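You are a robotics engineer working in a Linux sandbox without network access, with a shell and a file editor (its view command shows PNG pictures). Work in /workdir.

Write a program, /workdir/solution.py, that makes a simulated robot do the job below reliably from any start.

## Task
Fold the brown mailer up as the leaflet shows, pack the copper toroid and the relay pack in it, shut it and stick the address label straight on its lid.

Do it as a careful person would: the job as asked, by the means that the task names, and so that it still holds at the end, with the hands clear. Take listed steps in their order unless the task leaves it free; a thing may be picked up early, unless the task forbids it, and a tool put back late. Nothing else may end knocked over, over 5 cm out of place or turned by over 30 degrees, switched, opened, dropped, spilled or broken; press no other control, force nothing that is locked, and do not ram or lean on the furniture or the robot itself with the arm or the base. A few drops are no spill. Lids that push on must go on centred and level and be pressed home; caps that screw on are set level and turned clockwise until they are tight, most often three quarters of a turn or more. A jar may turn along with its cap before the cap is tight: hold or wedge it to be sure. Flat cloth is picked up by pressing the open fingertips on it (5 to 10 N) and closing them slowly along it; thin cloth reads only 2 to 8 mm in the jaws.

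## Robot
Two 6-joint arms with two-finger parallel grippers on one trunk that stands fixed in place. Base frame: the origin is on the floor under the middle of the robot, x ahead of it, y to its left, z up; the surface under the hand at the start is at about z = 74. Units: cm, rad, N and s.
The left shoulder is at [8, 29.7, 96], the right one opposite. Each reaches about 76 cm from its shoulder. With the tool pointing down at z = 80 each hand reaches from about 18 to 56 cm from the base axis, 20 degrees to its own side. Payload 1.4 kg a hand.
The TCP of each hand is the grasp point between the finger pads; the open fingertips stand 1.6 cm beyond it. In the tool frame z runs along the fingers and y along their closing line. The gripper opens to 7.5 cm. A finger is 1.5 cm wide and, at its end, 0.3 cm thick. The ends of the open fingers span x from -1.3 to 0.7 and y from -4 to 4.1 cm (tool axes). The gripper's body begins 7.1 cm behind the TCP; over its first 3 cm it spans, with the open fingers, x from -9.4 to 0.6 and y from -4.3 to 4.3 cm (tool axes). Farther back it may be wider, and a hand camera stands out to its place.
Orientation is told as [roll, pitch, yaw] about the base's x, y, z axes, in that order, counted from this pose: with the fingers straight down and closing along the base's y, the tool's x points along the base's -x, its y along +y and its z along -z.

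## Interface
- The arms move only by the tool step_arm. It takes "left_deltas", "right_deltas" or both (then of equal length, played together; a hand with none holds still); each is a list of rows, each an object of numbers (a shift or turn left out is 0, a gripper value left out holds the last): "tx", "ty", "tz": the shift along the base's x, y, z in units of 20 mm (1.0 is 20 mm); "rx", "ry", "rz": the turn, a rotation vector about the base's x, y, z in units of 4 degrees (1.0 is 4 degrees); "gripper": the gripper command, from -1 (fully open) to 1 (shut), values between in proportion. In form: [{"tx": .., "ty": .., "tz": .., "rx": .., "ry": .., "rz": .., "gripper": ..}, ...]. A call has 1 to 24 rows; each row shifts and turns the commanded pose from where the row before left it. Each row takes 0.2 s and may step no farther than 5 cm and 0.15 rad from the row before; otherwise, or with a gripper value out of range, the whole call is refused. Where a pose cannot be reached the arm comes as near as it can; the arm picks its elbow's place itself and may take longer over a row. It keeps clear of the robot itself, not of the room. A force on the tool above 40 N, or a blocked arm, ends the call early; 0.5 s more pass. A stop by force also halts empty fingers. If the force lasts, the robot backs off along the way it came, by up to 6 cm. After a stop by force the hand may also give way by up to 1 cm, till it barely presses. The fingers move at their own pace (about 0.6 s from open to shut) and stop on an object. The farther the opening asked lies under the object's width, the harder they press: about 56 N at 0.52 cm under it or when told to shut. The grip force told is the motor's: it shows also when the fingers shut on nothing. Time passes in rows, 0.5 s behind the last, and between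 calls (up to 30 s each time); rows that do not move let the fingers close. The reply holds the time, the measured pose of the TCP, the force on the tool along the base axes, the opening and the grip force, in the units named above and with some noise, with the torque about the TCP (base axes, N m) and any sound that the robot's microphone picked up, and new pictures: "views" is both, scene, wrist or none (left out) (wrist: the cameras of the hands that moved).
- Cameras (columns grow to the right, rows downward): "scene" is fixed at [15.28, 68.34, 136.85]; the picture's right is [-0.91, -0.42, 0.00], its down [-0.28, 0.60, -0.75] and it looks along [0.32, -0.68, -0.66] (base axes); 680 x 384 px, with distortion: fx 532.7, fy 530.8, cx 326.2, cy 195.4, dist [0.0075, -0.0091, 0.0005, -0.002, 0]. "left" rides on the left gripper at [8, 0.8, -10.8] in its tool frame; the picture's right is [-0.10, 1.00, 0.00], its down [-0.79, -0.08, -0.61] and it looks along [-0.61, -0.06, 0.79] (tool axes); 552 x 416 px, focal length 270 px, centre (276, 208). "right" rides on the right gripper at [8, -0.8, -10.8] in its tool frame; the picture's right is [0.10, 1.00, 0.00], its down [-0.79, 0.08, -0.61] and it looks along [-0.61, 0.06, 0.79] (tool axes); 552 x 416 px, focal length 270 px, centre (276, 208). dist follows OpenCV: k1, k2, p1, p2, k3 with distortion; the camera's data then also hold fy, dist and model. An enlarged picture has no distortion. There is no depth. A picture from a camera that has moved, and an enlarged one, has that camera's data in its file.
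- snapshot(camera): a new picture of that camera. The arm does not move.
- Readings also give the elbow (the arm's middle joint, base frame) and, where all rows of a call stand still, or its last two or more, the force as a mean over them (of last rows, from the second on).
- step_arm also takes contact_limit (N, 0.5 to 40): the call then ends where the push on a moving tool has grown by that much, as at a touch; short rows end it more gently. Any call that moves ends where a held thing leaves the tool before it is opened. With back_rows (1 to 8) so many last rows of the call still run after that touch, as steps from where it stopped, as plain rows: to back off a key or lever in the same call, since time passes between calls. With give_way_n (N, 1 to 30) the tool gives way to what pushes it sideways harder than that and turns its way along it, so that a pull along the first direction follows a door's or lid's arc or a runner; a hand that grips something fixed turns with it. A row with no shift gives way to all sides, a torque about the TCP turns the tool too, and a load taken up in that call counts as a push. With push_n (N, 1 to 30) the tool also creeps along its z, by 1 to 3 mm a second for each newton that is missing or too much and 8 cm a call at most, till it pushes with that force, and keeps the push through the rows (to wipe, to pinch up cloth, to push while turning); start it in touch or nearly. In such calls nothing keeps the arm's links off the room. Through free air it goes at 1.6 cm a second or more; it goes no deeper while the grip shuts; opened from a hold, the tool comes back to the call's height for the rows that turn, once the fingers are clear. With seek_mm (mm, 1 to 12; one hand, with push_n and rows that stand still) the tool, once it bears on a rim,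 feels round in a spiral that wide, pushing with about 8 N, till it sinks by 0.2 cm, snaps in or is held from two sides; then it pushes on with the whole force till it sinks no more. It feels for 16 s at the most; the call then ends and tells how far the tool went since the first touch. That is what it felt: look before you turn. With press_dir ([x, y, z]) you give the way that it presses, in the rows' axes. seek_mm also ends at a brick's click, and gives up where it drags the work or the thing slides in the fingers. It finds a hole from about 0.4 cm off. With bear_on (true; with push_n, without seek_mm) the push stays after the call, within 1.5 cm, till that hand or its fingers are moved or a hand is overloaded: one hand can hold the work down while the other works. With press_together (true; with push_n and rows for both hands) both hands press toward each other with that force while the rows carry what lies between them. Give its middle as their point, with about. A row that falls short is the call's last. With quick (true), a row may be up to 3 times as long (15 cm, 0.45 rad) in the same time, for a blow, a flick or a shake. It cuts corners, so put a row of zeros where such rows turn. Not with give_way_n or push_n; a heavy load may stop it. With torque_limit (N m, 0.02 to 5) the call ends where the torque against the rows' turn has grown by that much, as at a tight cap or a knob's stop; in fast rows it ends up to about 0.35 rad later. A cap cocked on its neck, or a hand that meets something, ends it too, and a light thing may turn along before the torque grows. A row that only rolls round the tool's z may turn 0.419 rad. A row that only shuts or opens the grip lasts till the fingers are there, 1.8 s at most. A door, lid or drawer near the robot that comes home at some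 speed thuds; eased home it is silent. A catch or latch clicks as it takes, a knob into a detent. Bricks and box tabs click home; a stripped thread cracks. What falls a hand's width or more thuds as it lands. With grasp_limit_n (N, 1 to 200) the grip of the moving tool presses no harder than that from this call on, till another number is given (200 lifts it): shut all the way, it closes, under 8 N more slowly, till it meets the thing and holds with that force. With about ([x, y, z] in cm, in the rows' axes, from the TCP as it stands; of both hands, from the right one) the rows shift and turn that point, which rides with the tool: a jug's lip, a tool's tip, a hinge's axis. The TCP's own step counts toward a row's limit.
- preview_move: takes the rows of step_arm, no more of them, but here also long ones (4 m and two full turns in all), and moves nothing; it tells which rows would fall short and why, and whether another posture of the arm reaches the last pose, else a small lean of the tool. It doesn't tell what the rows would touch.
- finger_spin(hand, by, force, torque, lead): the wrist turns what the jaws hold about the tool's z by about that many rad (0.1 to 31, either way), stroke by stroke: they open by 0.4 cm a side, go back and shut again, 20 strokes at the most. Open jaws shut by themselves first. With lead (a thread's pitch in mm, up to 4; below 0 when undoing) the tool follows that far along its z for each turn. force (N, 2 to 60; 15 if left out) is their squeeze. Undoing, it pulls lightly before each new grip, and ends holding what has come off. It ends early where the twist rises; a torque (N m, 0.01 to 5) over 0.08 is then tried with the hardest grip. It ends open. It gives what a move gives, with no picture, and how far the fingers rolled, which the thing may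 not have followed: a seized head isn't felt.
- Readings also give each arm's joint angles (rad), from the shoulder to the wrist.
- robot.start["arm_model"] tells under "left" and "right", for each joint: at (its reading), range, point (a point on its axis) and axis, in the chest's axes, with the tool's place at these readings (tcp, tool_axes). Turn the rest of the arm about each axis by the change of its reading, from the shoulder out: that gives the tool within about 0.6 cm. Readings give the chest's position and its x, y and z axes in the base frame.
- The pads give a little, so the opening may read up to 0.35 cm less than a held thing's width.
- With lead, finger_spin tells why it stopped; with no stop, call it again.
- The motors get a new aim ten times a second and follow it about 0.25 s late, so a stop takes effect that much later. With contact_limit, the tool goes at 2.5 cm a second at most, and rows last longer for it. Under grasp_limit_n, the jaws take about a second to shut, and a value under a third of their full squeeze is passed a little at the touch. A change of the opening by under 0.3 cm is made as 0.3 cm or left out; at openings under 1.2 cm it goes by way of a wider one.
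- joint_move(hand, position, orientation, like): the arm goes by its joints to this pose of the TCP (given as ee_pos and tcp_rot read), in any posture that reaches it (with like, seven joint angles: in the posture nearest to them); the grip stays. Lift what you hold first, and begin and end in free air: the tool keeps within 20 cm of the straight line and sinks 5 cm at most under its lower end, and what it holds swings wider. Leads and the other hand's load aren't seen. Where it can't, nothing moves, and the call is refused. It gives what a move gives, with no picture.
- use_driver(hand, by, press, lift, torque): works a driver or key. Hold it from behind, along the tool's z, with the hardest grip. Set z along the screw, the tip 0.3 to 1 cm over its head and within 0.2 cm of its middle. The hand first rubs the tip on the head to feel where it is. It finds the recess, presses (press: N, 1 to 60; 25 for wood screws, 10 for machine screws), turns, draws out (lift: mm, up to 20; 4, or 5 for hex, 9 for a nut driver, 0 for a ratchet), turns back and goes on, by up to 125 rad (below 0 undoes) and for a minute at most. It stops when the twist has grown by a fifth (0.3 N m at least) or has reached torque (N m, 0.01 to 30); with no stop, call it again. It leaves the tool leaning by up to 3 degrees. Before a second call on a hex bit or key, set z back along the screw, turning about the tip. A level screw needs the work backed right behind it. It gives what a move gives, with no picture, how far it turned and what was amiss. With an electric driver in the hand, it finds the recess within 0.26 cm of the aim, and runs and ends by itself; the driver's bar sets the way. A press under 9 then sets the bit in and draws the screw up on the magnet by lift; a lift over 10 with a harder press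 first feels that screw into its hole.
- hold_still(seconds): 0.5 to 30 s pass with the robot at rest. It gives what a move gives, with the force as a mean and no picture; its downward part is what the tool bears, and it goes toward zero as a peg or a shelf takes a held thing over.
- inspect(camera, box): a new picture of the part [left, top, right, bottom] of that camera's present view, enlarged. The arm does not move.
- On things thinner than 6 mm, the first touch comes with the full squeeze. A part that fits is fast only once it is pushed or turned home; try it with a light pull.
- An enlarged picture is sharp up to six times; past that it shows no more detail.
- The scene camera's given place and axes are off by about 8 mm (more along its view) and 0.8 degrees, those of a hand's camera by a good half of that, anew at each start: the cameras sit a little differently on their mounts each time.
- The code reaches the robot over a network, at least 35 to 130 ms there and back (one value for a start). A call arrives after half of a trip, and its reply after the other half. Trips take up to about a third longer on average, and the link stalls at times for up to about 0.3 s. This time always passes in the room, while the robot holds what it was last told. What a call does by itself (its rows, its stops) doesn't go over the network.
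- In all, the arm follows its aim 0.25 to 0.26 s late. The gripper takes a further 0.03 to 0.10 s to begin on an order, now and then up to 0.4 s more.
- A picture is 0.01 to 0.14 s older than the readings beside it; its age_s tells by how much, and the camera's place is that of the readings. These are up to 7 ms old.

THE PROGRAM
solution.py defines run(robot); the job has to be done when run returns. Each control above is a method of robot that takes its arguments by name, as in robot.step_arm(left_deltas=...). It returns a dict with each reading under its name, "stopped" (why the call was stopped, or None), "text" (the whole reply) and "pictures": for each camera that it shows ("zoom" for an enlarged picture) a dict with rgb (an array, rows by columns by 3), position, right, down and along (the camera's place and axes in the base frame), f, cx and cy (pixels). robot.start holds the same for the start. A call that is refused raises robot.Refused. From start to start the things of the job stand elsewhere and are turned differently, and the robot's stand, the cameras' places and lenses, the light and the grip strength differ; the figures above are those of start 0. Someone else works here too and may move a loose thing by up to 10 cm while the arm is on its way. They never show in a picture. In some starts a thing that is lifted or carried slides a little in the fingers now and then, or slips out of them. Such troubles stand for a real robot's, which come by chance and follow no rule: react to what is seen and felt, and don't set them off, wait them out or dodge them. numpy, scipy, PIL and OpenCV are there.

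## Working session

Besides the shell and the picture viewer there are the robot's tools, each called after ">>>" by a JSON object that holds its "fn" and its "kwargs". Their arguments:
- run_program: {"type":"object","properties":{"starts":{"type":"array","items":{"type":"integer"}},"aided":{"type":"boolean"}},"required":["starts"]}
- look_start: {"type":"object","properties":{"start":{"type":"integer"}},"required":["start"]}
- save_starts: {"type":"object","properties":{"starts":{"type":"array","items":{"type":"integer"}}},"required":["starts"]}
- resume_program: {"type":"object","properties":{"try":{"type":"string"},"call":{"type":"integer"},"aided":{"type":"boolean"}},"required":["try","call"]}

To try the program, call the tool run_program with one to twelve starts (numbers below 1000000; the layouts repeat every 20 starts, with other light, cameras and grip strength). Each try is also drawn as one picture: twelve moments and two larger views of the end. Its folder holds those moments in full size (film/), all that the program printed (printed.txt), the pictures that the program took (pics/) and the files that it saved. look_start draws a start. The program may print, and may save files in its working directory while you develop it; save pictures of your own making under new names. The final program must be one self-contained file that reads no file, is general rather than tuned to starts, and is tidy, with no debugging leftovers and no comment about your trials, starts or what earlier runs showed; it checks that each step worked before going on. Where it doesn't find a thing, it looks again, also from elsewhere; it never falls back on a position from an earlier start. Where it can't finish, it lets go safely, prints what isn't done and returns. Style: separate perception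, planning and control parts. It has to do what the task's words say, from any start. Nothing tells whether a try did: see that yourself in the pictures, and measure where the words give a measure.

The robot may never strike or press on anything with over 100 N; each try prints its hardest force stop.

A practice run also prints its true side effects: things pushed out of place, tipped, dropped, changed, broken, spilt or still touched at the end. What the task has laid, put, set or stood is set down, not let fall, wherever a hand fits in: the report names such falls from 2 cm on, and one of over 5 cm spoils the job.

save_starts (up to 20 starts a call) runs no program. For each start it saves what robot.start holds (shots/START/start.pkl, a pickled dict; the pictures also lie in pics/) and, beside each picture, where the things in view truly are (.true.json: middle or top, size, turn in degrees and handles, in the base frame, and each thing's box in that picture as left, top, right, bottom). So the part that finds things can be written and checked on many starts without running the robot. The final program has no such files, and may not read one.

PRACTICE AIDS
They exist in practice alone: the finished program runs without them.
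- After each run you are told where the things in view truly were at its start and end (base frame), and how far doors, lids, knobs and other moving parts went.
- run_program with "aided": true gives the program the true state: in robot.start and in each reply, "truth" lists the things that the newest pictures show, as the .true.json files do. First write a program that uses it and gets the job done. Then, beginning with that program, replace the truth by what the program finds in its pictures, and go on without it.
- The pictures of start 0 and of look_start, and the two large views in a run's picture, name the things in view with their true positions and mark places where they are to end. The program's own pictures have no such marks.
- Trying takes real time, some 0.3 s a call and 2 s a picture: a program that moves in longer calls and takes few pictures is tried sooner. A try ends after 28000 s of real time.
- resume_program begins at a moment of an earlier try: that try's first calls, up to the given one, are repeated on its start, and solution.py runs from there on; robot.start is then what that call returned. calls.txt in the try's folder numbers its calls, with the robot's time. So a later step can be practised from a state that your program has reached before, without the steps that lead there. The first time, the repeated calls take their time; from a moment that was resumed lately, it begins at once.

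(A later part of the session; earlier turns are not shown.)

```bash
cd /workdir && cat src/60_job.py src/50_folding.py
```

```text
# ---------------------------------------------------------------- the job


class Job:
    """Decides from the state of things what is to be done next."""

    MOST_TRIES = 6

    def __init__(self, robot):
        self.rig = Rig(robot)
        self.belief, self.room = self.rig.belief, self.rig.room
        self.watcher = Watcher(self.rig)
        self.bench = Bench(self.rig, self.watcher)
        self.handling = Handling(self.bench)
        self.tries, self.done, self.parked, self.layout = collections.Counter(), set(), set(), None
        self.moving = []  # the hinges that the present task may move
        self.misses, self.front_was = 0, -90.0  # tries that have not raised the front wall, and its angle before the last
        self.unchecked = False  # whether an item has been handled since the last look into the mailer
        self.peel = None  # the plan by which the label was taken, while it is in the fingers

    def angle(self, name):
        return deg(self.belief.angles[name])

    @property
    def handy(self):
        """Whether the front wall can be gripped."""
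        return self.angle("front") > 55 and self.angle("lid") < 66

    def short(self, name, wanted, enough):
        """Whether a panel needs more folding; after some tries a smaller angle will do."""
        return self.angle(name) < (wanted if self.tries[name] < 3 else enough)

    def next_task(self):
        """The next task's name, what does it, and the hinges that it may move; None when all is done."""
        open_sides = [side for side in ("right", "left") if side + " outer" not in self.watcher.locked]
        if "calibration" not in self.done:
            return "calibration", self.calibrate, []
        if "clearing" not in self.done:
            return "clearing", self.clear_the_way, []
        if len(open_sides) == 2 and self.angle("back") < 9 and self.angle("front") < (70 if self.tries["folding over"] < 3 else 55):
            return "front", self.fold_front, ["front"]
        if len(open_sides) == 2 and ("back" not in self.done or self.angle("back") < 50):
            return "back", self.fold_back, ["back", "lid"]
        for side, end in [(side, "back") for side in open_sides] + [(side, "front") for side in open_sides[::-1]]:
            name = f"{side} {end} ear"
            if self.short(name, 82, 77):
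                return name, functools.partial(self.fold_ear, side, end), [end, name]
        if open_sides and self.angle("back") < (81 if self.tries["uprighting"] < 2 else 0):
            return "uprighting", self.upright_back, ["back"]
        if open_sides:
            return "rolling", functools.partial(self.roll, open_sides), ["back"]
        if self.unchecked:
            return "contents", self.check_contents, []
        for item in ITEMS:
            if item.name not in self.done:
                return item.name, functools.partial(self.pack, item), []
        if self.angle("lid") < 40:
            for side in ("right", "left"):
                if self.short(side + " wing", 82, 79):
                    return side + " wing", functools.partial(self.fold_wing, side), ["lid", side + " wing"]
            if self.short("tuck", 50, 42):
                return "tuck", self.fold_tuck, ["lid", "tuck"]
        if self.angle("lid") < 66:
            return "lid", self.shut, ["lid", "tuck"]
        if self.short("lid", 86, 78):
            return "lid", self.press_lid, ["lid"]
        if "label" not in self.done:
            return "label", self.stick_label, ["lid"]
        if "smoothing" not in self.done:
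            return "smoothing", self.smooth_label, ["lid"]
        return None

    def work(self):
        """Carries out one task after the other, and looks after each what it has achieved."""
        while (task := self.next_task()) is not None:
            name, action, self.moving = task
            self.tries[name] += 1
            if self.tries[name] > self.MOST_TRIES + {"front": 20, "back": 4}.get(name, 0):
                raise Trouble(f"{name}: it did not work out in several tries")
            try:
                action()
                self.bench.release(*HANDS)
                self.room.caution = 0.0
            except Trouble as trouble:
                print(f"{name}: {trouble}")
                self.bench.back_off()
            self.review(self.moving)

    def review(self, hinges):
        """Measures the mailer anew; tries again if that fails."""
        for _ in range(2):
            try:
                return self.watcher.observe(hinges)
            except Trouble as trouble:
                print(f"looking: {trouble}")
                self.bench.back_off()
        return self.watcher.observe(hinges)

    def prepare(self, planner):
        """A planner's plan for the mailer where it lies; first moves it if there is none, or if it lies awkwardly."""
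        goal, home = None, self.layout.home
        for moves in range(10):
            box = self.belief.box
            plan, cost = planner(box), awkwardness(box, home)
            if plan is not None and (cost < 4 or moves > 4 or not self.handy):
                return plan
            goal = best_frame(self.room, home, self.belief.angles, planner) if goal is None else goal
            if plan is not None and (goal is None or cost < awkwardness(goal, home) + 4):
                return planner(box)
            if goal is None:
                break
            self.move(goal)
        raise Trouble("there is no room for the hands")

    def stroke(self, ways):
        """The first of some ways to work on a panel that there is room for, once the mailer lies well."""
        return self.prepare(lambda frame: fitting(self.room, frame, ways(self.belief.angles), self.belief.angles))

    def move(self, goal):
        angles = self.belief.angles
        path = plan_slide(self.room, self.belief.box, goal, angles)
        carry = Carry(self.room, path, angles) if self.handy else None
        if carry is not None and len(carry.path) > 1:
            self.bench.carry(carry)
        else:
            self.bench.slide(Slide(self.room, path, angles))
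        self.review(["front"] if self.angle("front") > 5 else [])

    def calibrate(self):
        self.watcher.calibrate()
        self.done.add("calibration")

    def clear_the_way(self):
        """Chooses where the mailer is to be folded, and moves an item that is in the way or hard to reach from there."""
        for item in set(ITEMS) - set(self.watcher.places):
            self.watcher.search_item(item)
        self.layout = self.layout or Layout(self.room, self.belief.box)
        for item, place in self.watcher.places.items():
            planner = functools.partial(plan_parking, self.room, item, kept_clear=self.layout.covered)
            if item.name not in self.parked and not self.layout.suits(self.room, item, place) and planner(place) is not None:
                self.handling.transfer(item, planner, False)
                self.tries["clearing"] = 0
                return self.parked.add(item.name)
        self.done.add("clearing")

    def fold_front(self):
        self.misses += self.angle("front") < self.front_was + 4
        self.front_was = self.angle("front")
        hands = HANDS if (self.belief.box[1, 3] > -2) == (self.misses // 3 % 2 == 0) else HANDS[::-1]
        fold, *pinch = self.stroke(functools.partial(front_wall_raisings, hands)).chosen
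        if pinch:
            return self.bench.pinch(*pinch, self.misses)
        self.tries["folding over"] += 1
        self.bench.fold_over(fold)

    def fold_back(self):
        wall = self.angle("back")
        if wall < 9:
            self.bench.tilt_base(self.stroke(base_tilts))
        elif wall < 58:
            self.bench.push(self.stroke(lambda angles: itertools.chain(back_wall_pushes(angles, 132), back_wall_pushes(angles, 85) if wall < 25 else ())))
        else:
            self.bench.push(self.stroke(wall_creases), 20)
            self.done.add("back")

    def fold_ear(self, side, end):
        if end == "back":
            self.bench.push(self.stroke(functools.partial(back_ear_pushes, side)), 2)
        else:
            self.bench.swing(self.stroke(functools.partial(front_ear_swings, side)), 2)

    def upright_back(self):
        self.bench.push(self.stroke(back_wall_uprightings), 10)

    def roll(self, sides):
        plan = self.stroke(functools.partial(rolls, sides))
        self.moving += family(plan.hand + " outer")
        self.bench.roll(plan)

    def pack(self, item):
        planner = lambda place, box: plan_packing(self.room, item, place, box, self.belief.angles)
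        if item not in self.watcher.places:
            self.watcher.search_item(item)
        self.prepare(lambda box: planner(self.watcher.places[item], box))
        self.unchecked = True
        self.handling.transfer(item, lambda place: planner(place, self.belief.box), True)
        self.watcher.forget_item(item)

    def check_contents(self):
        inside = self.watcher.contents()
        for item in inside:
            self.watcher.forget_item(item)
        self.done = self.done - {item.name for item in ITEMS} | {item.name for item in inside}
        self.unchecked, self.tries["contents"] = False, 0

    def fold_wing(self, side):
        self.bench.swing(self.stroke(functools.partial(wing_swings, side)), 25)

    def fold_tuck(self):
        self.bench.swing(self.stroke(tuck_swings), 25)

    def shut(self):
        self.bench.shut(self.stroke(shuttings))

    def press_lid(self):
        self.bench.press_lid(*self.prepare(lambda box: lid_press(self.room, box, (0, -2), 13)))

    def stick_label(self):
        if self.peel is None:
            self.watcher.find_label_again()
            takers = [peel for peel in peels() if peel.can_take(self.room, self.watcher.label)]
            plan = self.prepare(lambda box: next((peel for peel in takers if peel.can_lay(self.room, box, self.belief.angles)), None))
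            self.handling.peel(plan)
            self.peel = plan
        frame = self.handling.hover(self.peel)
        if frame is None:
            self.peel = None
            raise Trouble("the fingers did not get the label")
        self.handling.lay(self.peel, frame)
        self.watcher.label_on_lid()
        self.done.add("label")

    def smooth_label(self):
        self.handling.smooth(self.watcher.label_on_lid())
        self.done.add("smoothing")


def run(robot):
    job = Job(robot)
    try:
        job.watcher.find_mounts()
        job.watcher.survey()
        job.work()
        print("The mailer is folded, packed, shut and labelled.")
    except Trouble as trouble:
        print(f"Not done: {trouble}")
        job.bench.back_off()
    with contextlib.suppress(Trouble):
        job.rig.travel(**{hand: rest_pose(hand) for hand in HANDS})
# ---------------------------------------------------------------- control: working on the card


class Bench:
    """Both hands at work on the mailer."""

    def __init__(self, rig, watcher):
        self.rig, self.belief, self.room, self.arms = rig, rig.belief, rig.room, rig.arms
        self.watcher, self.holding = watcher, {}

    def play(self, frame, options=None, **paths):
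        self.rig.play({hand: [step.within(frame) for step in path] for hand, path in paths.items()}, **options or {})

    def slide(self, plan):
        """Slides the mailer along a path under the fingertips."""
        self.rig.travel(dict.fromkeys(HANDS, 0), **{hand: raised(tools[0], 3) for hand, tools in plan.tools.items()})
        self.rig.settle(*HANDS, within=0.25, tries=2)
        self.watcher.look(*HANDS)
        self.rig.play({hand: [Step(raised(tools[0], z)) for z in (2, 1.1)] + touch_down(tools[0], plan.PRESS) for hand, tools in plan.tools.items()})
        tips = lambda: np.array([apply(self.arms[hand].tool, FINGERTIP) for hand in HANDS]) * [1, 1, 0]
        held, more = apply(inv(self.belief.box), tips()), np.zeros((2, 3))
        pull = lambda way: plan.PRESS * (plan.DRAG * way / max(np.linalg.norm(way), 0.5) - Z)
        self.rig.play({hand: [Step(b, force=pull((b - a)[:3, 3])) for a, b in zip(tools, tools[1:])] for hand, tools in plan.tools.items()})
        for _ in range(3):
            lags = apply(plan.path[-1], held) - tips()
            self.note("slid", "left", lags=lags[:, :2].ravel(), right=self.rig.reply["right_wrist_force"])
            if np.linalg.norm(lags, axis=1).max() < 0.6:
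                break
            more = more * (np.sum(more * lags, 1, keepdims=True) > 0) + np.clip(lags, -0.8, 0.8)
            self.rig.play({hand: [Step(plan.tools[hand][-1], force=pull(lag) + extra)] * 2 for hand, lag, extra in zip(HANDS, lags, more)})
        (u, v, _), (x, y, _) = held[1] - held[0], np.diff(tips(), axis=0)[0]
        turn = math.atan2(y, x) - math.atan2(v, u)
        self.belief.put(level(*(tips().mean(0) - rot(Z * turn) @ held.mean(0))[:2], turn), 0.8, 4)
        self.let_go(HANDS, 3)

    def carry(self, plan):
        """Slides the mailer along a path by its front wall."""
        hand, grip = plan.hand, plan.grip
        self.take_hold(hand, grip, **{OTHER[hand]: rest_pose(OTHER[hand])})
        self.rig.play({hand: [Step(frame @ grip.tool) for frame in plan.path[1:]]})
        self.rig.settle(hand, within=0.2, tries=2)
        self.belief.put(plan.path[-1], 0.6, 3)
        self.holding[hand] = (plan.path[-1], grip)
        self.release(hand)

    def tip(self, hand, frame, own=(0, 0, TIP)):
        """Where a point of the tool is, in the mailer's frame."""
        return apply(inv(frame) @ self.arms[hand].tool, own)

    def stand_on(self, hand, frame, start, at, press):
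        """Touches down gently; returns the press to ask for so that the force read comes to the wanted one."""
        gentle = press - 7
        self.play(frame, **{hand: touch_down(start, gentle, at)})
        return float(np.clip(press + gentle - self.rig.reply[hand + "_wrist_force"][2], gentle, press + 2))

    def pinch(self, plan, attempt):
        """Shuts the fingers of one hand on a panel's edge, from try to try a little differently, and raises it."""
        hand, name, other = plan.hand, plan.edge.name, OTHER[plan.hand]
        self.rig.travel({hand: OPEN}, **{hand: self.belief.box @ raised(plan.start(), 3.5), other: rest_pose(other)})
        self.watcher.look(hand)
        frame, angle = self.belief.box, self.belief.angles[name] * (self.belief.angles[name] > rad(4))
        start, at = plan.start(angle, attempt), plan.standing if angle else plan.middle
        self.rig.go(speed=1, **{hand: frame @ raised(start, 0.7 + plan.edge.length * math.sin(angle))})
        self.rig.settle(hand, within=0.1)
        if angle:
            self.rig.go(speed=0.5, **{hand: frame @ raised(start, 0.7)})
        press = self.stand_on(hand, frame, start, at, plan.TRIES[attempt % len(plan.TRIES)][2])
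        self.play(frame, plan.SQUEEZE, **{hand: [Step(start, 6.0, -Z * press, at)] * 5})
        path = plan.rolling(start, plan.FIRST_ROLL * np.arange(1, 5) / 4, press + 2)
< truncated lines 309-324 >
...and: [Step(raised(last.target, z)) for z in (0.5, 1.5, 3)]})
        self.belief.nudged(0.5, 2)

    def fold_over(self, plan, end=143, dwell=8):
        """Pushes a raised panel over to an angle, so that its crease takes a set."""
        hand, holder, edge, frame = plan.hand, OTHER[plan.hand], plan.edge, self.belief.box
        start = self.belief.angles[edge.name]
        depth = min(plan.DEPTH, edge.length * math.sin(start) - 0.3)
        self.rig.travel(dict.fromkeys(HANDS, 0), **{hand: frame @ plan.tool(start, -1.5, 1.0), holder: frame @ plan.hold.approach})
        path = [Step(plan.tool(start, depth * k, beyond)) for k, beyond in ((0, 0.9), (1, 0.9), (1, 0.7), (1, 0.4), (1, 0.1))]
        path += [Step(plan.tool(start, depth), force=-edge.out * push) for push in (1.5, 3)]
        self.play(frame, **{hand: path, holder: plan.hold.taking()})
        self.holding[holder] = (frame, plan.hold)
        angles = np.r_[np.arange(deg(start) + 5, 55, 5), np.arange(max(60, deg(start) + 5), end, 9), end]
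        extra = 0.0
        for part in np.split(angles, np.searchsorted(angles, [65, 100, 130])):
            path = [Step(plan.tool(rad(a), np.interp(a, [45, 85], [depth, plan.DEPTH])),
                         force=edge.direction(rad(a + 90)) * edge.moment / (edge.length - plan.DEPTH)
                         - edge.out * (np.interp(a, [30, 70], [3, 0]) + extra * math.sin(rad(a))) - Z * np.interp(a, [140, 175], [0, 5]))
                    for a in part]
            if path:
                self.play(frame, **{hand: path})
                lag = self.tip(hand, frame, plan.corner) - apply(path[-1].target, plan.corner)
                extra += 1.5 * (lag @ edge.out) * (part[-1] > 80)
                self.note("at", hand, angle=part[-1], lag=lag)
        self.rig.robot.hold_still(seconds=dwell)
        path = [Step(plan.tool(rad(a), plan.DEPTH)) for a in np.arange(end - 14, 75, -14)]
        self.play(frame, **{hand: path + [Step(pose(edge.out * 0.5 * k + Z * 0.9 * k) @ path[-1].target) for k in (1, 2, 3)]})
        self.belief.nudged(0.2, 1)
        self.belief.expect(edge.name, 0.56 * end, 7)

    def take_hold(self, holder, hold, widths=None, **goals):
        """Brings the holding hand to its hold, unless it is there already; the other hand goes to its goal."""
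        widths = dict(widths or {})
        there = holder in self.holding and gap(self.holding[holder][1].tool, hold.tool)[0] < 0.1
        self.release(*goals, *[] if there else [holder])
        if not there:
            widths[holder], goals[holder] = hold.width, self.belief.box @ hold.approach
        if goals:
            self.rig.travel(widths, **goals)
        if not there:
            self.rig.settle(holder, within=0.15, tries=2)
            self.watcher.look(holder)
            self.take_down(holder, hold)
        if OTHER[holder] in widths:
            self.rig.settle(OTHER[holder], within=0.25, tries=2)
            self.watcher.look(OTHER[holder])

    def take_down(self, holder, hold):
        """Takes the holding hand from its approach to its hold."""
        self.holding[holder] = (self.belief.box, hold)
        self.play(self.belief.box, **{holder: hold.taking()})
        self.belief.nudged(0.2, 1.5)
        if isinstance(hold, FrontGrip):
            self.belief.expect("front", 89, 2)

    def release(self, *hands):
        """Takes these hands off the mailer, if they hold it."""
        held = {hand: self.holding.pop(hand) for hand in hands if hand in self.holding}
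        for part in (lambda hold: hold.loosening(), lambda hold: hold.leaving()):
            paths = {hand: [step.within(frame) for step in part(hold)] for hand, (frame, hold) in held.items() if part(hold)}
            if paths:
                self.rig.play(paths)
        for _, hold in held.values():
            if isinstance(hold, FrontGrip) and not self.watcher.locked:
                self.belief.expect("front", deg(hold.wall), 4)

    def reach_in(self, plan):
        first = plan.stages[0]
        self.play(self.belief.box, **{plan.hand: [Step(plan.drawn_back(first, share)) for share in (0.75, 0.5, 0.3, 0.15, 0, 0)]})

    def push(self, plan, dwell=0):
        first = plan.stages[0]
        self.take_hold(OTHER[plan.hand], plan.hold, {plan.hand: first.width}, **{plan.hand: self.belief.box @ plan.drawn_back(first)})
        self.reach_in(plan)
        self.sweep(plan)
        self.come_back(plan, dwell)

    def swing(self, plan, dwell):
        """Creases a panel by gripping it and turning it about its hinge."""
        hand, (first, gripped) = plan.hand, plan.stages[:2]
        self.take_hold(OTHER[hand], plan.hold, {hand: first.width}, **{hand: self.belief.box @ plan.drawn_back(first)})
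        self.reach_in(plan)
        self.play(self.belief.box, **{hand: [plan.step(gripped)] * 4})
        self.note("gripped", hand)
        if self.arms[hand].opening < 0.1:
            raise Trouble(f"the fingers missed the {plan.panel}")
        self.sweep(plan, 1, feedback=plan.panel.endswith("wing"))
        self.come_back(plan, dwell)
        self.release(OTHER[hand])
        self.belief.nudged(0.5, 2)

    def roll(self, plan):
        """Raises a side wall, rolls its strip over the ears and presses the tab home."""
        side, holder, s = plan.hand, OTHER[plan.hand], SIDES[plan.hand]
        axes = plan.stages[0].axes
        under = lambda out, height=0.0: placed(axes, vec(s * (19.2 + out), -2.6, 0.9 + height), tip_corner(axes, -Z))
        self.take_hold(holder, plan.hold, {side: 0}, **{side: self.belief.box @ under(3.5, 2)})
        frame, grip = self.belief.box, self.holding[holder][1]
        own = lambda steps: [step.within(inv(frame) @ self.holding[holder][0]) for step in steps]
        self.play(frame, **{holder: own(grip.rocking((1.5, 3.5, 5.5, 7.5, 9, 9))),
                            side: [Step(under(3.5, height)) for height in (1.5, 1, 0.6, 0.3, 0.1, 0)]})
        self.rig.settle(*HANDS, within=0.15, tries=2)
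        self.play(frame, **{side: [Step(under(out)) for out in (2.6, 1.7, 0.8, 0)]})
        self.note("under", side)
        self.play(frame, **{holder: own(grip.rocking((7.5, 5.5, 3.5, 1.5, 0)) + [Step(grip.tool, force=grip.force)]),
                            side: [plan.step(stage) for stage in plan.between(*plan.stages[:2], 0.7)]})
        self.sweep(plan, 1, feedback=False)
        self.note("curled", side)
        self.belief.nudged(0.4, 1.5)
        self.seat_tab(side, frame, plan.stages[-1].axes)
        for part in ("outer", "top", "inner", "front ear", "back ear"):
            self.belief.expect(f"{side} {part}", 89.5, 1)
            self.watcher.locked.add(f"{side} {part}")
        self.belief.expect("front", 88, 3)

    def seat_tab(self, side, frame, axes):
        """Squeezes a rolled wall and strokes it downward until its tab clicks."""
        astride, clicks = lambda z: placed(axes, vec(SIDES[side] * 8.4, 0, z), (0, 0, TIP)), self.rig.clicks
        self.play(frame, **{side: [Step(astride(1.6), 1.7)] * 2 + [Step(astride(1.9), 0)] * 4})
        for squeeze in (6, 7.5, 10, 12):
            self.play(frame, dict(grasp_limit_n=squeeze), **{side: [Step(astride(1.9), 0)] * 6})
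            self.note("light", side)
            if self.arms[side].opening < 0.6:
                break
            self.play(frame, **{side: [Step(astride(z), 0, -Z * squeeze * k) for z, k in ((1.6, 0.3), (1.3, 0.6), (1, 0.9), (0.7, 1.2), (0.7, 1.2))]})
            self.note("stroked", side)
            self.play(frame, dict(grasp_limit_n=200), **{side: [Step(astride(1.2), 0)] + [Step(astride(1.2), 1.6)] * 3})
            if self.rig.clicks > clicks:
                break
            self.play(frame, **{side: [Step(astride(1.9), 1.6)] * 2 + [Step(astride(1.9), 0)] * 4})
        self.play(frame, dict(grasp_limit_n=200), **{side: [Step(astride(1.4) @ pose(-Z * back), 3) for back in (0, 0, 1, 3, 5, 7)]})
        if self.rig.clicks == clicks:
            raise Trouble(f"the {side} wall's tab did not click")

    def shut(self, plan):
        """Leads the creased tuck in behind the front wall and presses the lid down."""
        hand, holder = plan.hand, OTHER[plan.hand]
        self.take_hold(holder, plan.hold, {hand: plan.WIDE}, **{hand: self.belief.box @ plan.approach})
        frame = self.belief.box
        try:
            self.play(frame, **{hand: plan.bending})
            self.note("wedged", hand)
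            self.keep_to(hand, frame, plan.leaning)
            self.note("leaned", hand)
            self.release(holder)
            self.keep_to(hand, frame, plan.leading)
            self.note("led", hand)
            self.play(frame, **{hand: plan.pressing})
            self.note("pressed", hand)
            if self.tip(hand, frame, plan.pressing[-1].at)[2] > HEIGHT + 1.1:
                raise Trouble("the lid did not go down")
            self.rig.robot.hold_still(seconds=30)
            for name in ("lid", "tuck", "left wing", "right wing"):
                self.belief.expect(name, 90, 3)
        finally:
            self.belief.nudged(0.5, 2)
            self.let_go([hand], 3, OPEN)
            self.rig.rise(hand, TABLE_Z + 19)

    def press_lid(self, hand, hold):
        """Holds the lid down until its crease has taken a set."""
        self.rig.travel({hand: 0}, **{hand: self.belief.box @ raised(hold.tool, 4.5), OTHER[hand]: rest_pose(OTHER[hand])})
        self.play(self.belief.box, **{hand: [Step(raised(hold.tool, z), force=-Z * 3) for z in (3.5, 2.7, 2, 1.5)] + hold.taking()})
        self.rig.robot.hold_still(seconds=30)
        self.note("pressed", hand)
        self.play(self.belief.box, **{hand: hold.leaving()})
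        self.belief.expect("lid", 87, 4)

    def keep_to(self, hand, frame, path):
        """Plays a path bit by bit, pushing the harder the farther the fingers trail it."""
        more = np.zeros(3)
        for first in range(0, len(path), 2):
            part = path[first:first + 2]
            for _ in range(4):
                self.play(frame, **{hand: [Step(step.target, step.width, step.force + more, step.at) for step in part]})
                part = part[-1:]
                lag = apply(part[0].target, part[0].at) - self.tip(hand, frame, part[0].at)
                more = more + Push.GAIN * lag
                if np.linalg.norm(lag) < 0.25:
                    break
            self.note("kept", hand, lag=lag, more=more)
            if np.linalg.norm(lag) > 0.9:
                raise Trouble("something is in the hand's way")

    def tilt_base(self, plan):
        """Creases the flat back wall so far that a finger gets under the tuck, and lifts it over; one hand always holds the base."""
        hand, holder = plan.hand, OTHER[plan.hand]
        self.take_hold(hand, plan.grip, {holder: 0}, **{holder: self.belief.box @ plan.hold.approach})
        frame, grip = self.holding[hand]
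        self.take_down(holder, plan.hold)
        self.play(frame, **{hand: grip.lifting(np.linspace(0, plan.tilt, 14)[1:])})
        self.rig.robot.hold_still(seconds=8)
        self.note("tilted", hand)
        self.play(frame, **{hand: grip.lifting(np.linspace(plan.tilt, 24, 7)[1:])})
        self.release(holder)
        self.play(frame, **{hand: grip.lifting(np.linspace(24, 0, 7)[1:])})
        self.play(frame, **{hand: [Step(grip.tool, force=grip.force)] * 2})
        self.belief.expect("back", 22, 6)
        self.belief.nudged(0.4, 2)
        self.take_hold(holder, plan.push.hold)
        self.note("handed", holder)
        self.push(plan.push)

    def act(self, plan, stages, more=np.zeros(3), then=()):
        """Takes the working hand through these stages of a push, and the holding hand along if it has to tilt the mailer."""
        paths = {plan.hand: [step.within(self.belief.box) for step in [plan.step(stage, more) for stage in stages] + list(then)]}
        if "tilt" in stages[0].angles:
            frame, grip = self.holding[OTHER[plan.hand]]
            paths[OTHER[plan.hand]] = [step.within(frame) for step in grip.lifting([stage.angles["tilt"] for stage in stages])]
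        self.rig.play(paths)

    def sweep(self, plan, first=0, feedback=True):
        """Carries out a push from one of its stages on; the holding hand stays down."""
        hand, frame = plan.hand, self.belief.box
        more = np.zeros(3)
        for a, b in zip(plan.stages[first:], plan.stages[first + 1:]):
            stages = plan.between(a, b)
            for _ in range(1 + plan.CORRECTIONS):
                self.act(plan, stages, more)
                lag = apply(plan.step(b).target, plan.tip(b)) - self.tip(hand, frame, plan.tip(b))
                more, stages = more + plan.GAIN * feedback * lag, [b]
                more *= min(1.0, 5 / (np.linalg.norm(more) + 1e-9))
                if (abs(lag @ plan.normal(b)) < 0.45 and np.linalg.norm(lag) < 0.8) or not feedback:
                    break
            self.note("at", hand, angles=np.array(list(b.angles.values())), lag=lag, more=more)

    def come_back(self, plan, dwell):
        """Lets the crease take its set, and follows the panel back."""
        hand, frame = plan.hand, self.belief.box
        if dwell:
            self.rig.robot.hold_still(seconds=dwell)
        self.note("pushed", hand)
        stages = plan.stages[-1:] + plan.returns
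        self.act(plan, [stage for a, b in zip(stages, stages[1:]) for stage in plan.between(a, b, 2.0)])
        self.play(frame, **{hand: [Step(plan.drawn_back(stages[-1], share)) for share in (0, 0.2, 0.5, 1)]})
        self.belief.nudged(0.2, 1)
        for name, angle in stages[-1].angles.items():
            if name in HINGES and abs(rad(angle) - self.belief.angles[name]) > rad(3):
                self.belief.expect(name, angle, 8)

    def let_go(self, hands, height, width=None):
        goals = {hand: self.arms[hand].goal for hand in hands}
        self.rig.play({hand: [Step(goal, force=-Z * press) for press in (4, 0)] + [Step(raised(goal, z), width) for z in (0.5, 1.5, height)]
                       for hand, goal in goals.items()})

    def back_off(self):
        """After trouble: lets go of whatever the hands hold or press on, and draws them back."""
        card = cKDTree(apply(self.belief.box, mailer_points(self.belief.angles)))
        for hand in sorted(HANDS, key=lambda hand: hand in self.holding):
            arm = self.arms[hand]
            try:
                if hand in self.holding:
                    self.release(hand)
                elif card.query(apply(arm.tool, FINGERTIP))[0] < 3 or apply(arm.tool, FINGERTIP)[2] < TABLE_Z + 3:
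                    width = min(max(arm.opening + 1.5, 2.5), OPEN)
                    self.rig.play({hand: [Step(arm.tool @ pose(-Z * back), width) for back in (0, 0.3, 1, 2.5, 4, 5.5)]}, grasp_limit_n=200)
                self.rig.grip(hand, arm.width)
            except Trouble:
                self.rig.reset_command(hand)
        self.belief.nudged(0.8, 4)

    def note(self, *_, **__):
        pass
```

```bash
cd /workdir && cat exp/live.py exp/l2.py && cat src/40_control.py
```

```text
import pickle,time,os,traceback
np.set_printoptions(precision=2,suppress=True,linewidth=200)
AL=lambda n:n.replace(' wall top',' top').replace(' lid wing',' wing').replace(' wall','').replace(' flap','')
AB=lambda n:''.join(w[0] for w in n.replace('wing','g').split()) if ' ' in n else n
FR=lambda f:None if f is None else np.r_[f[:2,3],deg(yaw_of(f))].round(1)
T0=time.time()
import builtins
def print(*a,**k):
    with open("out.txt","a") as f: builtins.print(*a,file=f)
class Spy:
    def __init__(s,robot,n=0): s.r=robot; s.n=n; s.start=robot.start; s.Refused=robot.Refused; s.truth={}; s.fresh={}; s.t=0; s.eat(robot.start)
    def eat(s,r):
        s.fresh.update({t['name'].replace('brown mailer ',''):t for t in (r.get('truth') or [])}); s.truth.update(s.fresh); s.t=r.get('time',s.t)
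    def __getattr__(s,name):
        def f(**k):
            s.n+=1; r=getattr(s.r,name)(**k)
            if name not in('snapshot','inspect'): s.fresh={}
            s.eat(r)
            if 'left_ee_pos' in r and name!='snapshot':
                open('log.txt','a').write('%d %.1f %s '%(s.n,r['time'],''.join(h[0]+str(len(k[h+'_deltas'])) for h in HANDS if h+'_deltas' in k) or name)+' | '.join('%s w%.2f f%s'%(r[h+'_ee_pos'],r[h+'_grip_width'],r[h+'_wrist_force']) for h in HANDS)+'\n')
            for l in r['text'].split('\n'):
                if name not in('inspect','snapshot') and l.strip() and not l.startswith(('time','left_','right_','chest','truth','picture','stops so far','left joints','right joints')): print('   [%d] %s'%(s.n,l[:110]))
            return r
        return f
def overlay(belief,p,name,polys=()):
    im=cv2.cvtColor(p.rgb,cv2.COLOR_RGB2BGR).copy(); poses=Model(belief.box,belief.angles).poses
    for c in [apply(t,c[3]) for t,c in zip(poses,PANELS.values())]+list(polys):
        cv2.polylines(im,[np.clip(p.project(c)*16,-1e5,1e5).astype('i4')],True,(0,255,0),1,cv2.LINE_AA,4)
    cv2.imwrite(name+'.jpg',im)
def compare(w,tag):
    fr=w.rig.robot.fresh; T={AL(n):t['now'] for n,t in fr.items() if 'now' in t}; m=fr.get('brown mailer'); A=w.belief.angles; b=FR(w.belief.box)
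    s='  %s[%d] box %s'%(tag,w.rig.robot.n,b)
    if m: s+=' err %s%s'%(np.r_[b[:2]-m['centre'][:2],(b[2]-m['yaw']+180)%360-180].round(1),' TILT %s'%m['tilt'] if m['tilt'] else '')
    if T: s+=' '+' '.join('%s=%d/%d%s'%(AB(n),T[n],deg(A[n]),'!!'*int(abs(T[n]-deg(A[n]))>5)) for n in HINGES if n in T and (abs(T[n]-deg(A[n]))>2.5 or (tag=='obs' and abs(T[n])>3 and n not in w.locked)))
    else: s+=' '+' '.join('%s=%d'%(AB(n),deg(A[n])) for n in HINGES if tag=='obs' and abs(A[n])>.05 and n not in w.locked)
    print(s,flush=True)
def keep(w,pics,before,tag,**more):
    n=w.rig.robot.n
    pickle.dump(dict(pics=[{k:v for k,v in p.__dict__.items() if k not in('smooth','warmth','colours')} for p in pics],mean=before.mean,cov=before.cov,truth=dict(w.rig.robot.fresh),**more),open('k%03d_%s.pkl'%(n,tag),'wb'))
    for p in pics: overlay(w.belief,p,'s%03d_%s_%s'%(n,tag,p.source))
def hook(cls,name):
    def deco(f):
        old=getattr(cls,name); setattr(cls,name,lambda s,*a,**k:f(old,s,*a,**k))
    return deco
PICS=[]; PEEK=set()
@hook(Rig,'picture')
def _(old,s,*a):
    p=old(s,*a); PICS.append(p); return p
@hook(Watcher,'look')
def _(old,s,*hands):
    PICS.clear(); b=s.belief.copy()
    try: old(s,*hands)
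    finally: compare(s,'look'); keep(s,PICS,b,'look')
@hook(Watcher,'observe')
def _(old,s,hinges=()):
    PICS.clear(); b=s.belief.copy(); old(s,hinges); compare(s,'obs'); keep(s,PICS,b,'obs',hinges=hinges,locked=set(s.locked))
@hook(Watcher,'survey')
def _(old,s):
    PICS.clear()
    try: old(s)
    finally: keep(s,PICS,s.belief,'survey')
    compare(s,'survey'); print('   edge',s.table.edge,'label',FR(s.label),[(i.name,FR(f)) for i,f in s.places.items()])
@hook(Watcher,'sight_item')
def _(old,s,item,hand):
    PICS.clear(); r=old(s,item,hand); t=s.rig.robot.fresh.get(item.name,{}); print('  item',item.name,r,FR(s.places[item]),t.get('centre'),t.get('yaw')); keep(s,PICS,s.belief,'item'); return r
@hook(Watcher,'contents')
def _(old,s):
    PICS.clear(); r=old(s); fr=s.rig.robot.fresh; print('  contents',[i.name for i in r],[(apply(inv(s.belief.box),fr[i.name]['centre']),fr[i.name]['tilt']) for i in ITEMS if i.name in fr]); keep(s,PICS,s.belief,'contents'); return r
@hook(Watcher,'sight_label')
def _(old,s,hand,frame,*a,**k):
    PICS.clear(); r=old(s,hand,frame,*a,**k); t=s.rig.robot.fresh.get('address label',{})
    print('  label',hand,None if r is None else np.r_[r[:3,3],deg(yaw_of(r))],t.get('centre'),t.get('yaw'),t.get('tilt')); keep(s,PICS,s.belief,'label',frame=frame)
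    for p in PICS: overlay(s.belief,p,'s%03d_label_%s'%(s.rig.robot.n,p.source),[apply(frame if r is None else r,LABEL_HALF*np.array([[1,1,0],[1,-1,0],[-1,-1,0],[-1,1,0]]))])
    return r
def snap(w,tag):
    p=w.close_up('scene',apply(w.belief.box,np.array([(u,v,z) for u in(-16,16) for v in(-9,12) for z in(0,12)])))
    if p is not None: cv2.imwrite('s%03d_%s.jpg'%(w.rig.robot.n,tag.replace(' ','_')),p.rgb[...,::-1])
    return ' '.join('%s=%d'%(AB(AL(n)),t['now']) for n,t in w.rig.robot.fresh.items() if 'now' in t and abs(t['now'])>3 and AL(n) not in w.locked)
BOTH=set()
def note(s,tag,hand,**v):
    if tag in BOTH:
        PICS.clear(); ps=[s.rig.picture(h) for h in HANDS]; keep(s.watcher,ps,s.belief,tag,hand=hand)
    a=s.arms[hand]; B=inv(s.belief.box); r=s.rig.reply
    print('     %s[%d] %s tip %s w %.2f f %s'%(tag,s.rig.robot.n,hand[0],apply(B@a.tool,FINGERTIP).round(1),a.opening,r[hand+'_wrist_force']),' '.join('%s %s'%(k,np.round(x,1)) for k,x in v.items()),snap(s.watcher,tag) if tag in PEEK else '',flush=True)
Bench.note=note
@hook(Bench,'back_off')
def _(old,s):
    print('     trouble:',snap(s.watcher,'trouble'),[l.name for l in traceback.extract_tb(__import__('sys').exc_info()[2])][1:]); old(s)
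@hook(Job,'move')
def _(old,s,goal):
    print('  move',FR(s.belief.box),'->',FR(goal)); old(s,goal)
def save(job,name):
    rig,w=job.rig,job.watcher
    pickle.dump(dict(n=rig.robot.n,start={k:v for k,v in rig.robot.start.items()},mean=job.belief.mean,cov=job.belief.cov,reply={k:v for k,v in rig.reply.items() if k!='pictures'},
      arms={h:{k:v for k,v in a.__dict__.items() if k not in('belief','kinematics')} for h,a in rig.arms.items()},table=w.table.__dict__,places={i.name:f for i,f in w.places.items()},label=w.label,locked=w.locked,
      job={k:v for k,v in job.__dict__.items() if k not in('rig','belief','room','watcher','bench','handling','peel','layout')},layout=job.layout and job.layout.__dict__),open(name,'wb'))
def restore(robot,path):
    st=pickle.load(open(path,'rb')); spy=Spy(robot,st['n']); spy.start=st['start']; job=Job(spy); w=job.watcher
    job.belief.mean,job.belief.cov=st['mean'],st['cov']; job.rig.reply=st['reply']; job.__dict__.update(st['job'])
    if st.get('layout'): job.layout=Layout.__new__(Layout); job.layout.__dict__.update(st['layout'])
    for h,a in job.rig.arms.items(): a.__dict__.update(st['arms'][h])
    tb=Table.__new__(Table); tb.__dict__.update(st['table']); job.room.things['table']=tb; w.note_label(st['label']); w.locked=st['locked']
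    for i in ITEMS:
        if i.name in st['places']: w.note_item(i,st['places'][i.name])
    return job
STOP=[]; CAP=[2400]
@hook(Job,'next_task')
def _(old,s):
    t=old(s); save(s,'cp%03d.pkl'%s.rig.robot.n); print('TASK',t and t[0],'call',s.rig.robot.n,'t %.0f'%s.rig.robot.t,'real %.0f cpu %.0f'%(time.time()-T0,time.process_time()),flush=True)
    return None if t and (t[0] in STOP or time.time()-T0>CAP[0]) else t
real_run=run
FROM=[None]
def run(robot):
    try:
        if robot.start['time']>1: resume(robot,*FROM)
        else: real_run(Spy(robot))
    except Exception: print('CRASH',traceback.format_exc()[-1500:])
def resume(robot,tr,n,retry=True):
    job=restore(robot,'/workdir/runs/%s/cp%03d.pkl'%(tr,n))
    try: job.work(); print('DONE')
    except Trouble as t: print('Not done:',t); job.bench.back_off()
    job.rig.travel(**{h:rest_pose(h) for h in HANDS})
def lnote(job,tag,label,hand='right'):
    rig=job.rig; a=rig.arms[hand]; r=rig.reply
    p=rig.picture(hand,[176,100,376,250]); cv2.imwrite('z%03d_%s.jpg'%(rig.robot.n,tag),p.rgb[...,::-1])
    fr=rig.robot.fresh; t=fr.get('address label',{}); f=next((v for k,v in fr.items() if 'feeder' in k),{})
    print('  %s[%d] tip %s rot %s w %.2f f %s m %s'%(tag,rig.robot.n,apply(inv(label)@a.tool,FINGERTIP).round(2),deg(label[:3,:3].T@rotvec(a.tool[:3,:3]@(label@job.plan.grip)[:3,:3].T)).round(0),a.opening,(label[:3,:3].T@r[hand+'_wrist_force']).round(0),(label[:3,:3].T@r[hand+'_moment']).round(2)),'L',t.get('centre'),t.get('yaw'),t.get('tilt'),t.get('foot_top_z'),'F',f.get('centre'),f.get('yaw'))
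    rel=np.linalg.norm(np.subtract(t['centre'],f['centre'])[:2]) if t and f else 5.75
    return t.get('tilt',0)-f.get('tilt',0)>2 or abs(rel-5.75)>0.4 or abs(t.get('yaw',0)-f.get('yaw',0))>1.5
def real_run(robot):
    job=Job(robot); w=job.watcher; rig=job.rig
    w.find_mounts(); w.survey(); w.calibrate(); w.find_label_again()
    plan=job.plan=next((p for p in peels() if p.can_take(job.room,w.label)),None)
    hand=plan.hand; arm=rig.arms[hand]
    kind=int(np.argmin([abs(w.label[0,3]-x) for x in (47.5,43.1,59.3,36.9)]))
    rig.travel({hand: plan.OPENING}, **{hand: w.label @ plan.viewing})
    rig.settle(hand, within=0.15, tries=2)
    job.belief.hand_moved(hand)
    label = w.sight_label(hand, w.label, ranging=True)
    if kind==3: plan.grip=plan.tool(0,-0.9,0.0); plan.approach=plan.grip@pose(-4*Z)
    else: plan.grip=plan.tool(0,-1.65,0.35)
    rig.go(speed=1.2, **{hand: label @ plan.approach}); rig.settle(hand)
    rig.go(speed=0.6, **{hand: label @ plan.grip})
    rig.settle(hand, within=0.15, tries=3); lnote(job,'open',label)
    for limit in (15, 200):
        with contextlib.suppress(Trouble):
            job.bench.play(label, dict(grasp_limit_n=limit), **{hand: [Step(plan.grip, 0)] * 5})
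    lnote(job,'shut',label)
    tip=apply(plan.grip,FINGERTIP)
    tw=lambda ax,angs:[('turn%s%+d'%('xyz'[int(np.argmax(ax))],a),turn_about(tip,ax*rad(a))@plan.grip) for a in angs]+[('zero',plan.grip)]
    sh=lambda ax,ds:[('go%s%+.1f'%('xyz'[int(np.argmax(ax))],a),pose(ax*a)@plan.grip) for a in ds]+[('zero',plan.grip)]
    Tz,Ty,Tx=tw(Z,(4,8,12,16,-4,-8,-12,-16)),tw(Y,(5,10,15,20,-5,-10,-15,-20)),tw(X,(10,20,30))
    seq=[Tz+Ty,Ty+Tz,sh(Z,(1,2,3,4,-1,-2,-3))+Tx+sh(Y,(1,2,3))+Tz,sh(Y,(-1,-2,-3))+sh(Z,(1,2,3))+Tz][kind]
    for name,tool in seq:
        rig.go(speed=0.6,rest=1,**{hand:label@tool})
        if lnote(job,name,label): print('RELEASED'); break
    job.bench.play(label, **{hand: [Step(tool) for tool in plan.lifting[:3]]}); lnote(job,'up',label)
# ---------------------------------------------------------------- control

JOINT_FRICTION = rad([0.42, 0.45, 0.5, 0.88, 1.0, 0.9])  # how far each joint trails its command without a load
LOAD_FRICTION = vec(0.15, 0.16, 0.165, 0.06, 0.1, 0.1)  # the share of its load that adds to that
SAG = 0.04  # the share of the arm's weight that the motors leave uncarried
JOINT_DELAY = vec(0, 0, 0, 0.9, 0.9, 0.8)  # rows by which the wrist follows later than the arm


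class Arm:
    """One arm: turns true tool poses into commands, with its errors and friction allowed for."""

    def __init__(self, start, hand, belief):
        self.hand, self.belief = hand, belief
        self.kinematics = Kinematics(start, hand)
        self.drive, self.trim, self.lead = np.zeros((3, 6))
        self.width, self.lost = OPEN, False
        self.read(start)
        self.command = self.reading
        self.aim = self.q
        self.mount = inv(self.reading) @ Picture(start["pictures"][hand], hand).read

    def read(self, reply):
        self.reading = read_pose(reply, self.hand)
        self.q = self.kinematics.solve(self.reading, self.kinematics.angles(reply))[0]
        self.opening = reply[self.hand + "_grip_width"]

    def forget_command(self):
        self.command, self.aim = self.reading, self.q

    def basis(self, q):
        return error_basis(self.kinematics, q, self.drive)

    def true_pose(self, q):
        return twisted(self.kinematics.chain(q)[0], self.belief.arm_error(self.hand, self.basis(q)))

    @property
    def tool(self):
        return self.true_pose(self.q)

    @property
    def goal(self):
        return self.true_pose(self.aim)

    def shortfalls(self):
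        """By how much each joint's error keeps the two fingertips from their aims."""
        tool, points, axes = self.kinematics.chain(self.q)
        tips = apply(tool, [[0, s * self.width / 2, TIP] for s in (-1, 1)])
        return np.hstack([np.cross(axes, tip - points) for tip in tips]) * (self.aim - self.q)[:, None] / math.sqrt(2)

    @property
    def miss(self):
        return np.linalg.norm(self.shortfalls().sum(0))

    def weight(self, q):
        """By how much the arm's own weight would bend its joints."""
        return -100 * gravity_torques(*self.kinematics.chain(q)) / self.kinematics.STIFFNESS

    def joints_for(self, target, seed):
        """Joint readings at which the tool is truly at the target, and the miss in cm."""
        q = seed
        for _ in range(2):
            error = self.belief.arm_error(self.hand, self.basis(q))
            q, miss = self.kinematics.solve(twisted(target, -error), q)
        return q, miss

    def correct(self):
        """Sets the leads so that the joints that are most to blame take out part of the last move's error."""
        error, shares = self.aim - self.q, self.shortfalls()
        off = shares @ unit(shares.sum(0)) > max(0.04, self.miss / 4)
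        onward = np.clip(self.trim + 0.6 * error, -rad(1), rad(1))
        backward = -0.3 * np.sign(error) * (JOINT_FRICTION + LOAD_FRICTION * np.abs(self.weight(self.aim)))
        self.trim = np.where(off, np.where(error * self.drive > 0, onward, backward), self.trim)
        self.drive = np.where(off, np.sign(error), self.drive)

    def course(self, path):
        """The joint angles from the present aim through a list of steps."""
        angles = [self.aim]
        for step in path:
            q, miss = self.joints_for(step.target, angles[-1])
            if miss > 0.3:
                raise Trouble(f"out of the {self.hand} arm's reach")
            angles.append(q)
        return angles

    def rows(self, path, angles):
        """The commands for a list of steps and their course, and one more in which the wrist comes to rest."""
        moves = np.diff(angles + angles[-1:] * 2, axis=0)
        ahead = JOINT_DELAY * (moves[:-1] + moves[1:]) / 2
        ahead[0] += JOINT_DELAY * moves[0] / 2
        rows = []
        for step, q, extra in zip(path + path[-1:], angles[1:] + angles[-1:], ahead):
            self.width = self.width if step.width is None else step.width
            rows.append(self.row(q, step.force, step.at, extra))
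        return rows

    def row(self, q, force=None, at=None, ahead=0.0):
        """The next command on the way to these joint angles, while pushing with a force."""
        lead = np.zeros(6) if force is None else self.kinematics.lead(q, force, at)
        drive = np.clip(self.drive + (q - self.aim + 0.2 * (lead - self.lead)) / rad(0.05), -1, 1)
        self.trim = np.where(drive * self.drive > 0, self.trim, 0) * np.exp(-np.abs(q - self.aim) / rad(15))
        self.drive, self.aim, self.lead = drive, q, lead
        weight = self.weight(q)
        friction = JOINT_FRICTION + LOAD_FRICTION * np.abs(weight + lead)
        q = q + 0.92 * drive * friction + SAG * weight + self.trim + lead + ahead
        target = self.kinematics.chain(np.clip(q, *(self.kinematics.limits + [0.004, -0.004]).T))[0]
        distance, angle = gap(self.command, target)
        target = blend(self.command, target, min(1.0, 4.9 / max(distance, 1e-9), 0.148 / max(angle, 1e-9)))
        shift = (target[:3, 3] - self.command[:3, 3]) / 2
        turn = deg(rotvec(target[:3, :3] @ self.command[:3, :3].T)) / 4
        self.command = target
        row = dict(zip(("tx", "ty", "tz", "rx", "ry", "rz"), map(float, np.r_[shift, turn])))
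        row["gripper"] = float(np.clip(1 - 2 * self.width / OPEN, -1, 1))
        return row


class Rig:
    """The robot: both arms and the cameras."""

    def __init__(self, robot):
        self.robot, self.belief = robot, Belief()
        self.arms = {hand: Arm(robot.start, hand, self.belief) for hand in HANDS}
        self.room = Room({hand: arm.kinematics for hand, arm in self.arms.items()}, self.belief)
        self.reply, self.clicks = robot.start, 0

    def send(self, rows, **options):
        """One call; returns the number of rows that were played."""
        self.reply = self.robot.step_arm(**{hand + "_deltas": r for hand, r in rows.items()}, **options)
        for arm in self.arms.values():
            arm.read(self.reply)
        self.clicks += "click" in str(self.reply.get("heard"))
        stop = self.reply["stopped"]
        for hand in rows if stop else ():
            self.arms[hand].forget_command()
        if "out of reach" in self.reply["text"]:
            for hand in rows:
                self.arms[hand].lost = True
            self.room.caution = min(self.room.caution + 0.4, 1.6)
            raise Trouble("a move fell short")
        if not stop:
            return len(next(iter(rows.values())))
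        if "left the tool" not in stop:
            raise Trouble("a hand was stopped")
        row = re.search(r"row (\d+)", stop)
        return int(row[1]) if row else 1

    def play(self, paths, **options):
        """Plays lists of steps, one for each hand, together."""
        first, count = 0, max(map(len, paths.values()))
        while first < count:
            part = range(first, min(first + 23, count))
            steps = {hand: [path[min(i, len(path) - 1)] for i in part] for hand, path in paths.items()}
            courses = {hand: self.arms[hand].course(path) for hand, path in steps.items()}
            played = self.send({hand: self.arms[hand].rows(steps[hand], courses[hand]) for hand in paths}, **options)
            first += min(played, len(part)) if not self.reply["stopped"] else max(1, min(played, len(part)) - 1)

    def grip(self, hand, width, limit=200):
        """Moves only the fingers, with a limit to their force, and waits for them."""
        self.arms[hand].width = width
        self.send({hand: [{"gripper": 1 - 2 * width / OPEN}] * 2}, grasp_limit_n=limit)

    def reset_command(self, hand):
        """In free air: has the robot take the hand's present pose for its command."""
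        self.reply = self.robot.joint_move(hand=hand, position=self.reply[hand + "_ee_pos"], orientation=self.reply[hand + "_tcp_rot"],
                                           like=self.reply[hand + "_joint angles"])
        self.arms[hand].forget_command()
        self.arms[hand].read(self.reply)
        self.arms[hand].lost = False

    def line(self, start, end, speed=2.5, **step):
        distance, angle = gap(start, end)
        count = max(1, math.ceil(max(distance / speed, angle / min(0.1, speed * 0.06))))
        return [Step(blend(start, end, (i + 1) / count), **step) for i in range(count)]

    def go(self, speed=2.5, width=None, force=None, rest=0, **targets):
        """Straight moves of one or both hands."""
        self.play({hand: self.line(self.arms[hand].goal, target, speed, width=width, force=force)
                   + [Step(target, width, force)] * rest for hand, target in targets.items()})

    def rise(self, hand, height):
        now = {other: self.room.postures(other, arm.goal).q for other, arm in self.arms.items()}
        stages = sweep(self.room, [now, {**now, hand: lifted(self.room, hand, self.arms[hand].goal, height)}], 3.5, 0.11)
        self.play({hand: [Step(stage[hand]) for stage in stages]})

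    def travel(self, widths=None, **targets):
        """Takes one or both hands through free air to these poses; the fingers move on the way."""
        widths = widths or {}
        for hand in targets:
            if self.arms[hand].lost:
                self.reset_command(hand)
        card = apply(self.belief.box, mailer_points(self.belief.angles))
        jaws = {hand: (arm.width, widths.get(hand, arm.width)) for hand, arm in self.arms.items()}
        if any(self.room.postures(hand, tool).margin < 0 for hand, tool in targets.items()):
            raise Trouble("a place is out of reach")
        stages, clear = plan_route(self.room, {hand: arm.goal for hand, arm in self.arms.items()}, targets, jaws, card)
        self.play({hand: [Step(stage[hand], jaws[hand][int(row >= clear)]) for row, stage in enumerate(stages)]
                   for hand in HANDS if hand in targets or hand in widths})

    def settle(self, *hands, within=0.12, tries=4):
        """In free air: corrects the hands until their fingertips are where they were sent."""
        for _ in range(tries):
            arms = [self.arms[hand] for hand in hands if self.arms[hand].miss > within]
            if not arms:
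                break
            for arm in arms:
                arm.correct()
            self.send({arm.hand: [arm.row(arm.aim) for _ in range(2)] for arm in arms})

    def wrap_picture(self, data, source):
        picture = Picture(data, source)
        joints = [arm.kinematics.chain(arm.q)[1] for hand, arm in self.arms.items() if hand != source]
        picture.sleeves = np.vstack([np.linspace(points[i], points[i + 1], 12) for points in joints for i in (1, 2)])
        if source != "scene":
            arm = self.arms[source]
            picture.tool, picture.basis, picture.mount = arm.reading, arm.basis(arm.q), arm.mount
            picture.opening = arm.opening
        self.belief.place_camera(picture)
        return picture

    def picture(self, source, box=None):
        if box is None:
            return self.wrap_picture(self.robot.snapshot(camera=source)["pictures"][source], source)
        reply = self.robot.inspect(camera=source, box=[int(v) for v in box])
        return self.wrap_picture(reply["pictures"]["zoom"], source)
```

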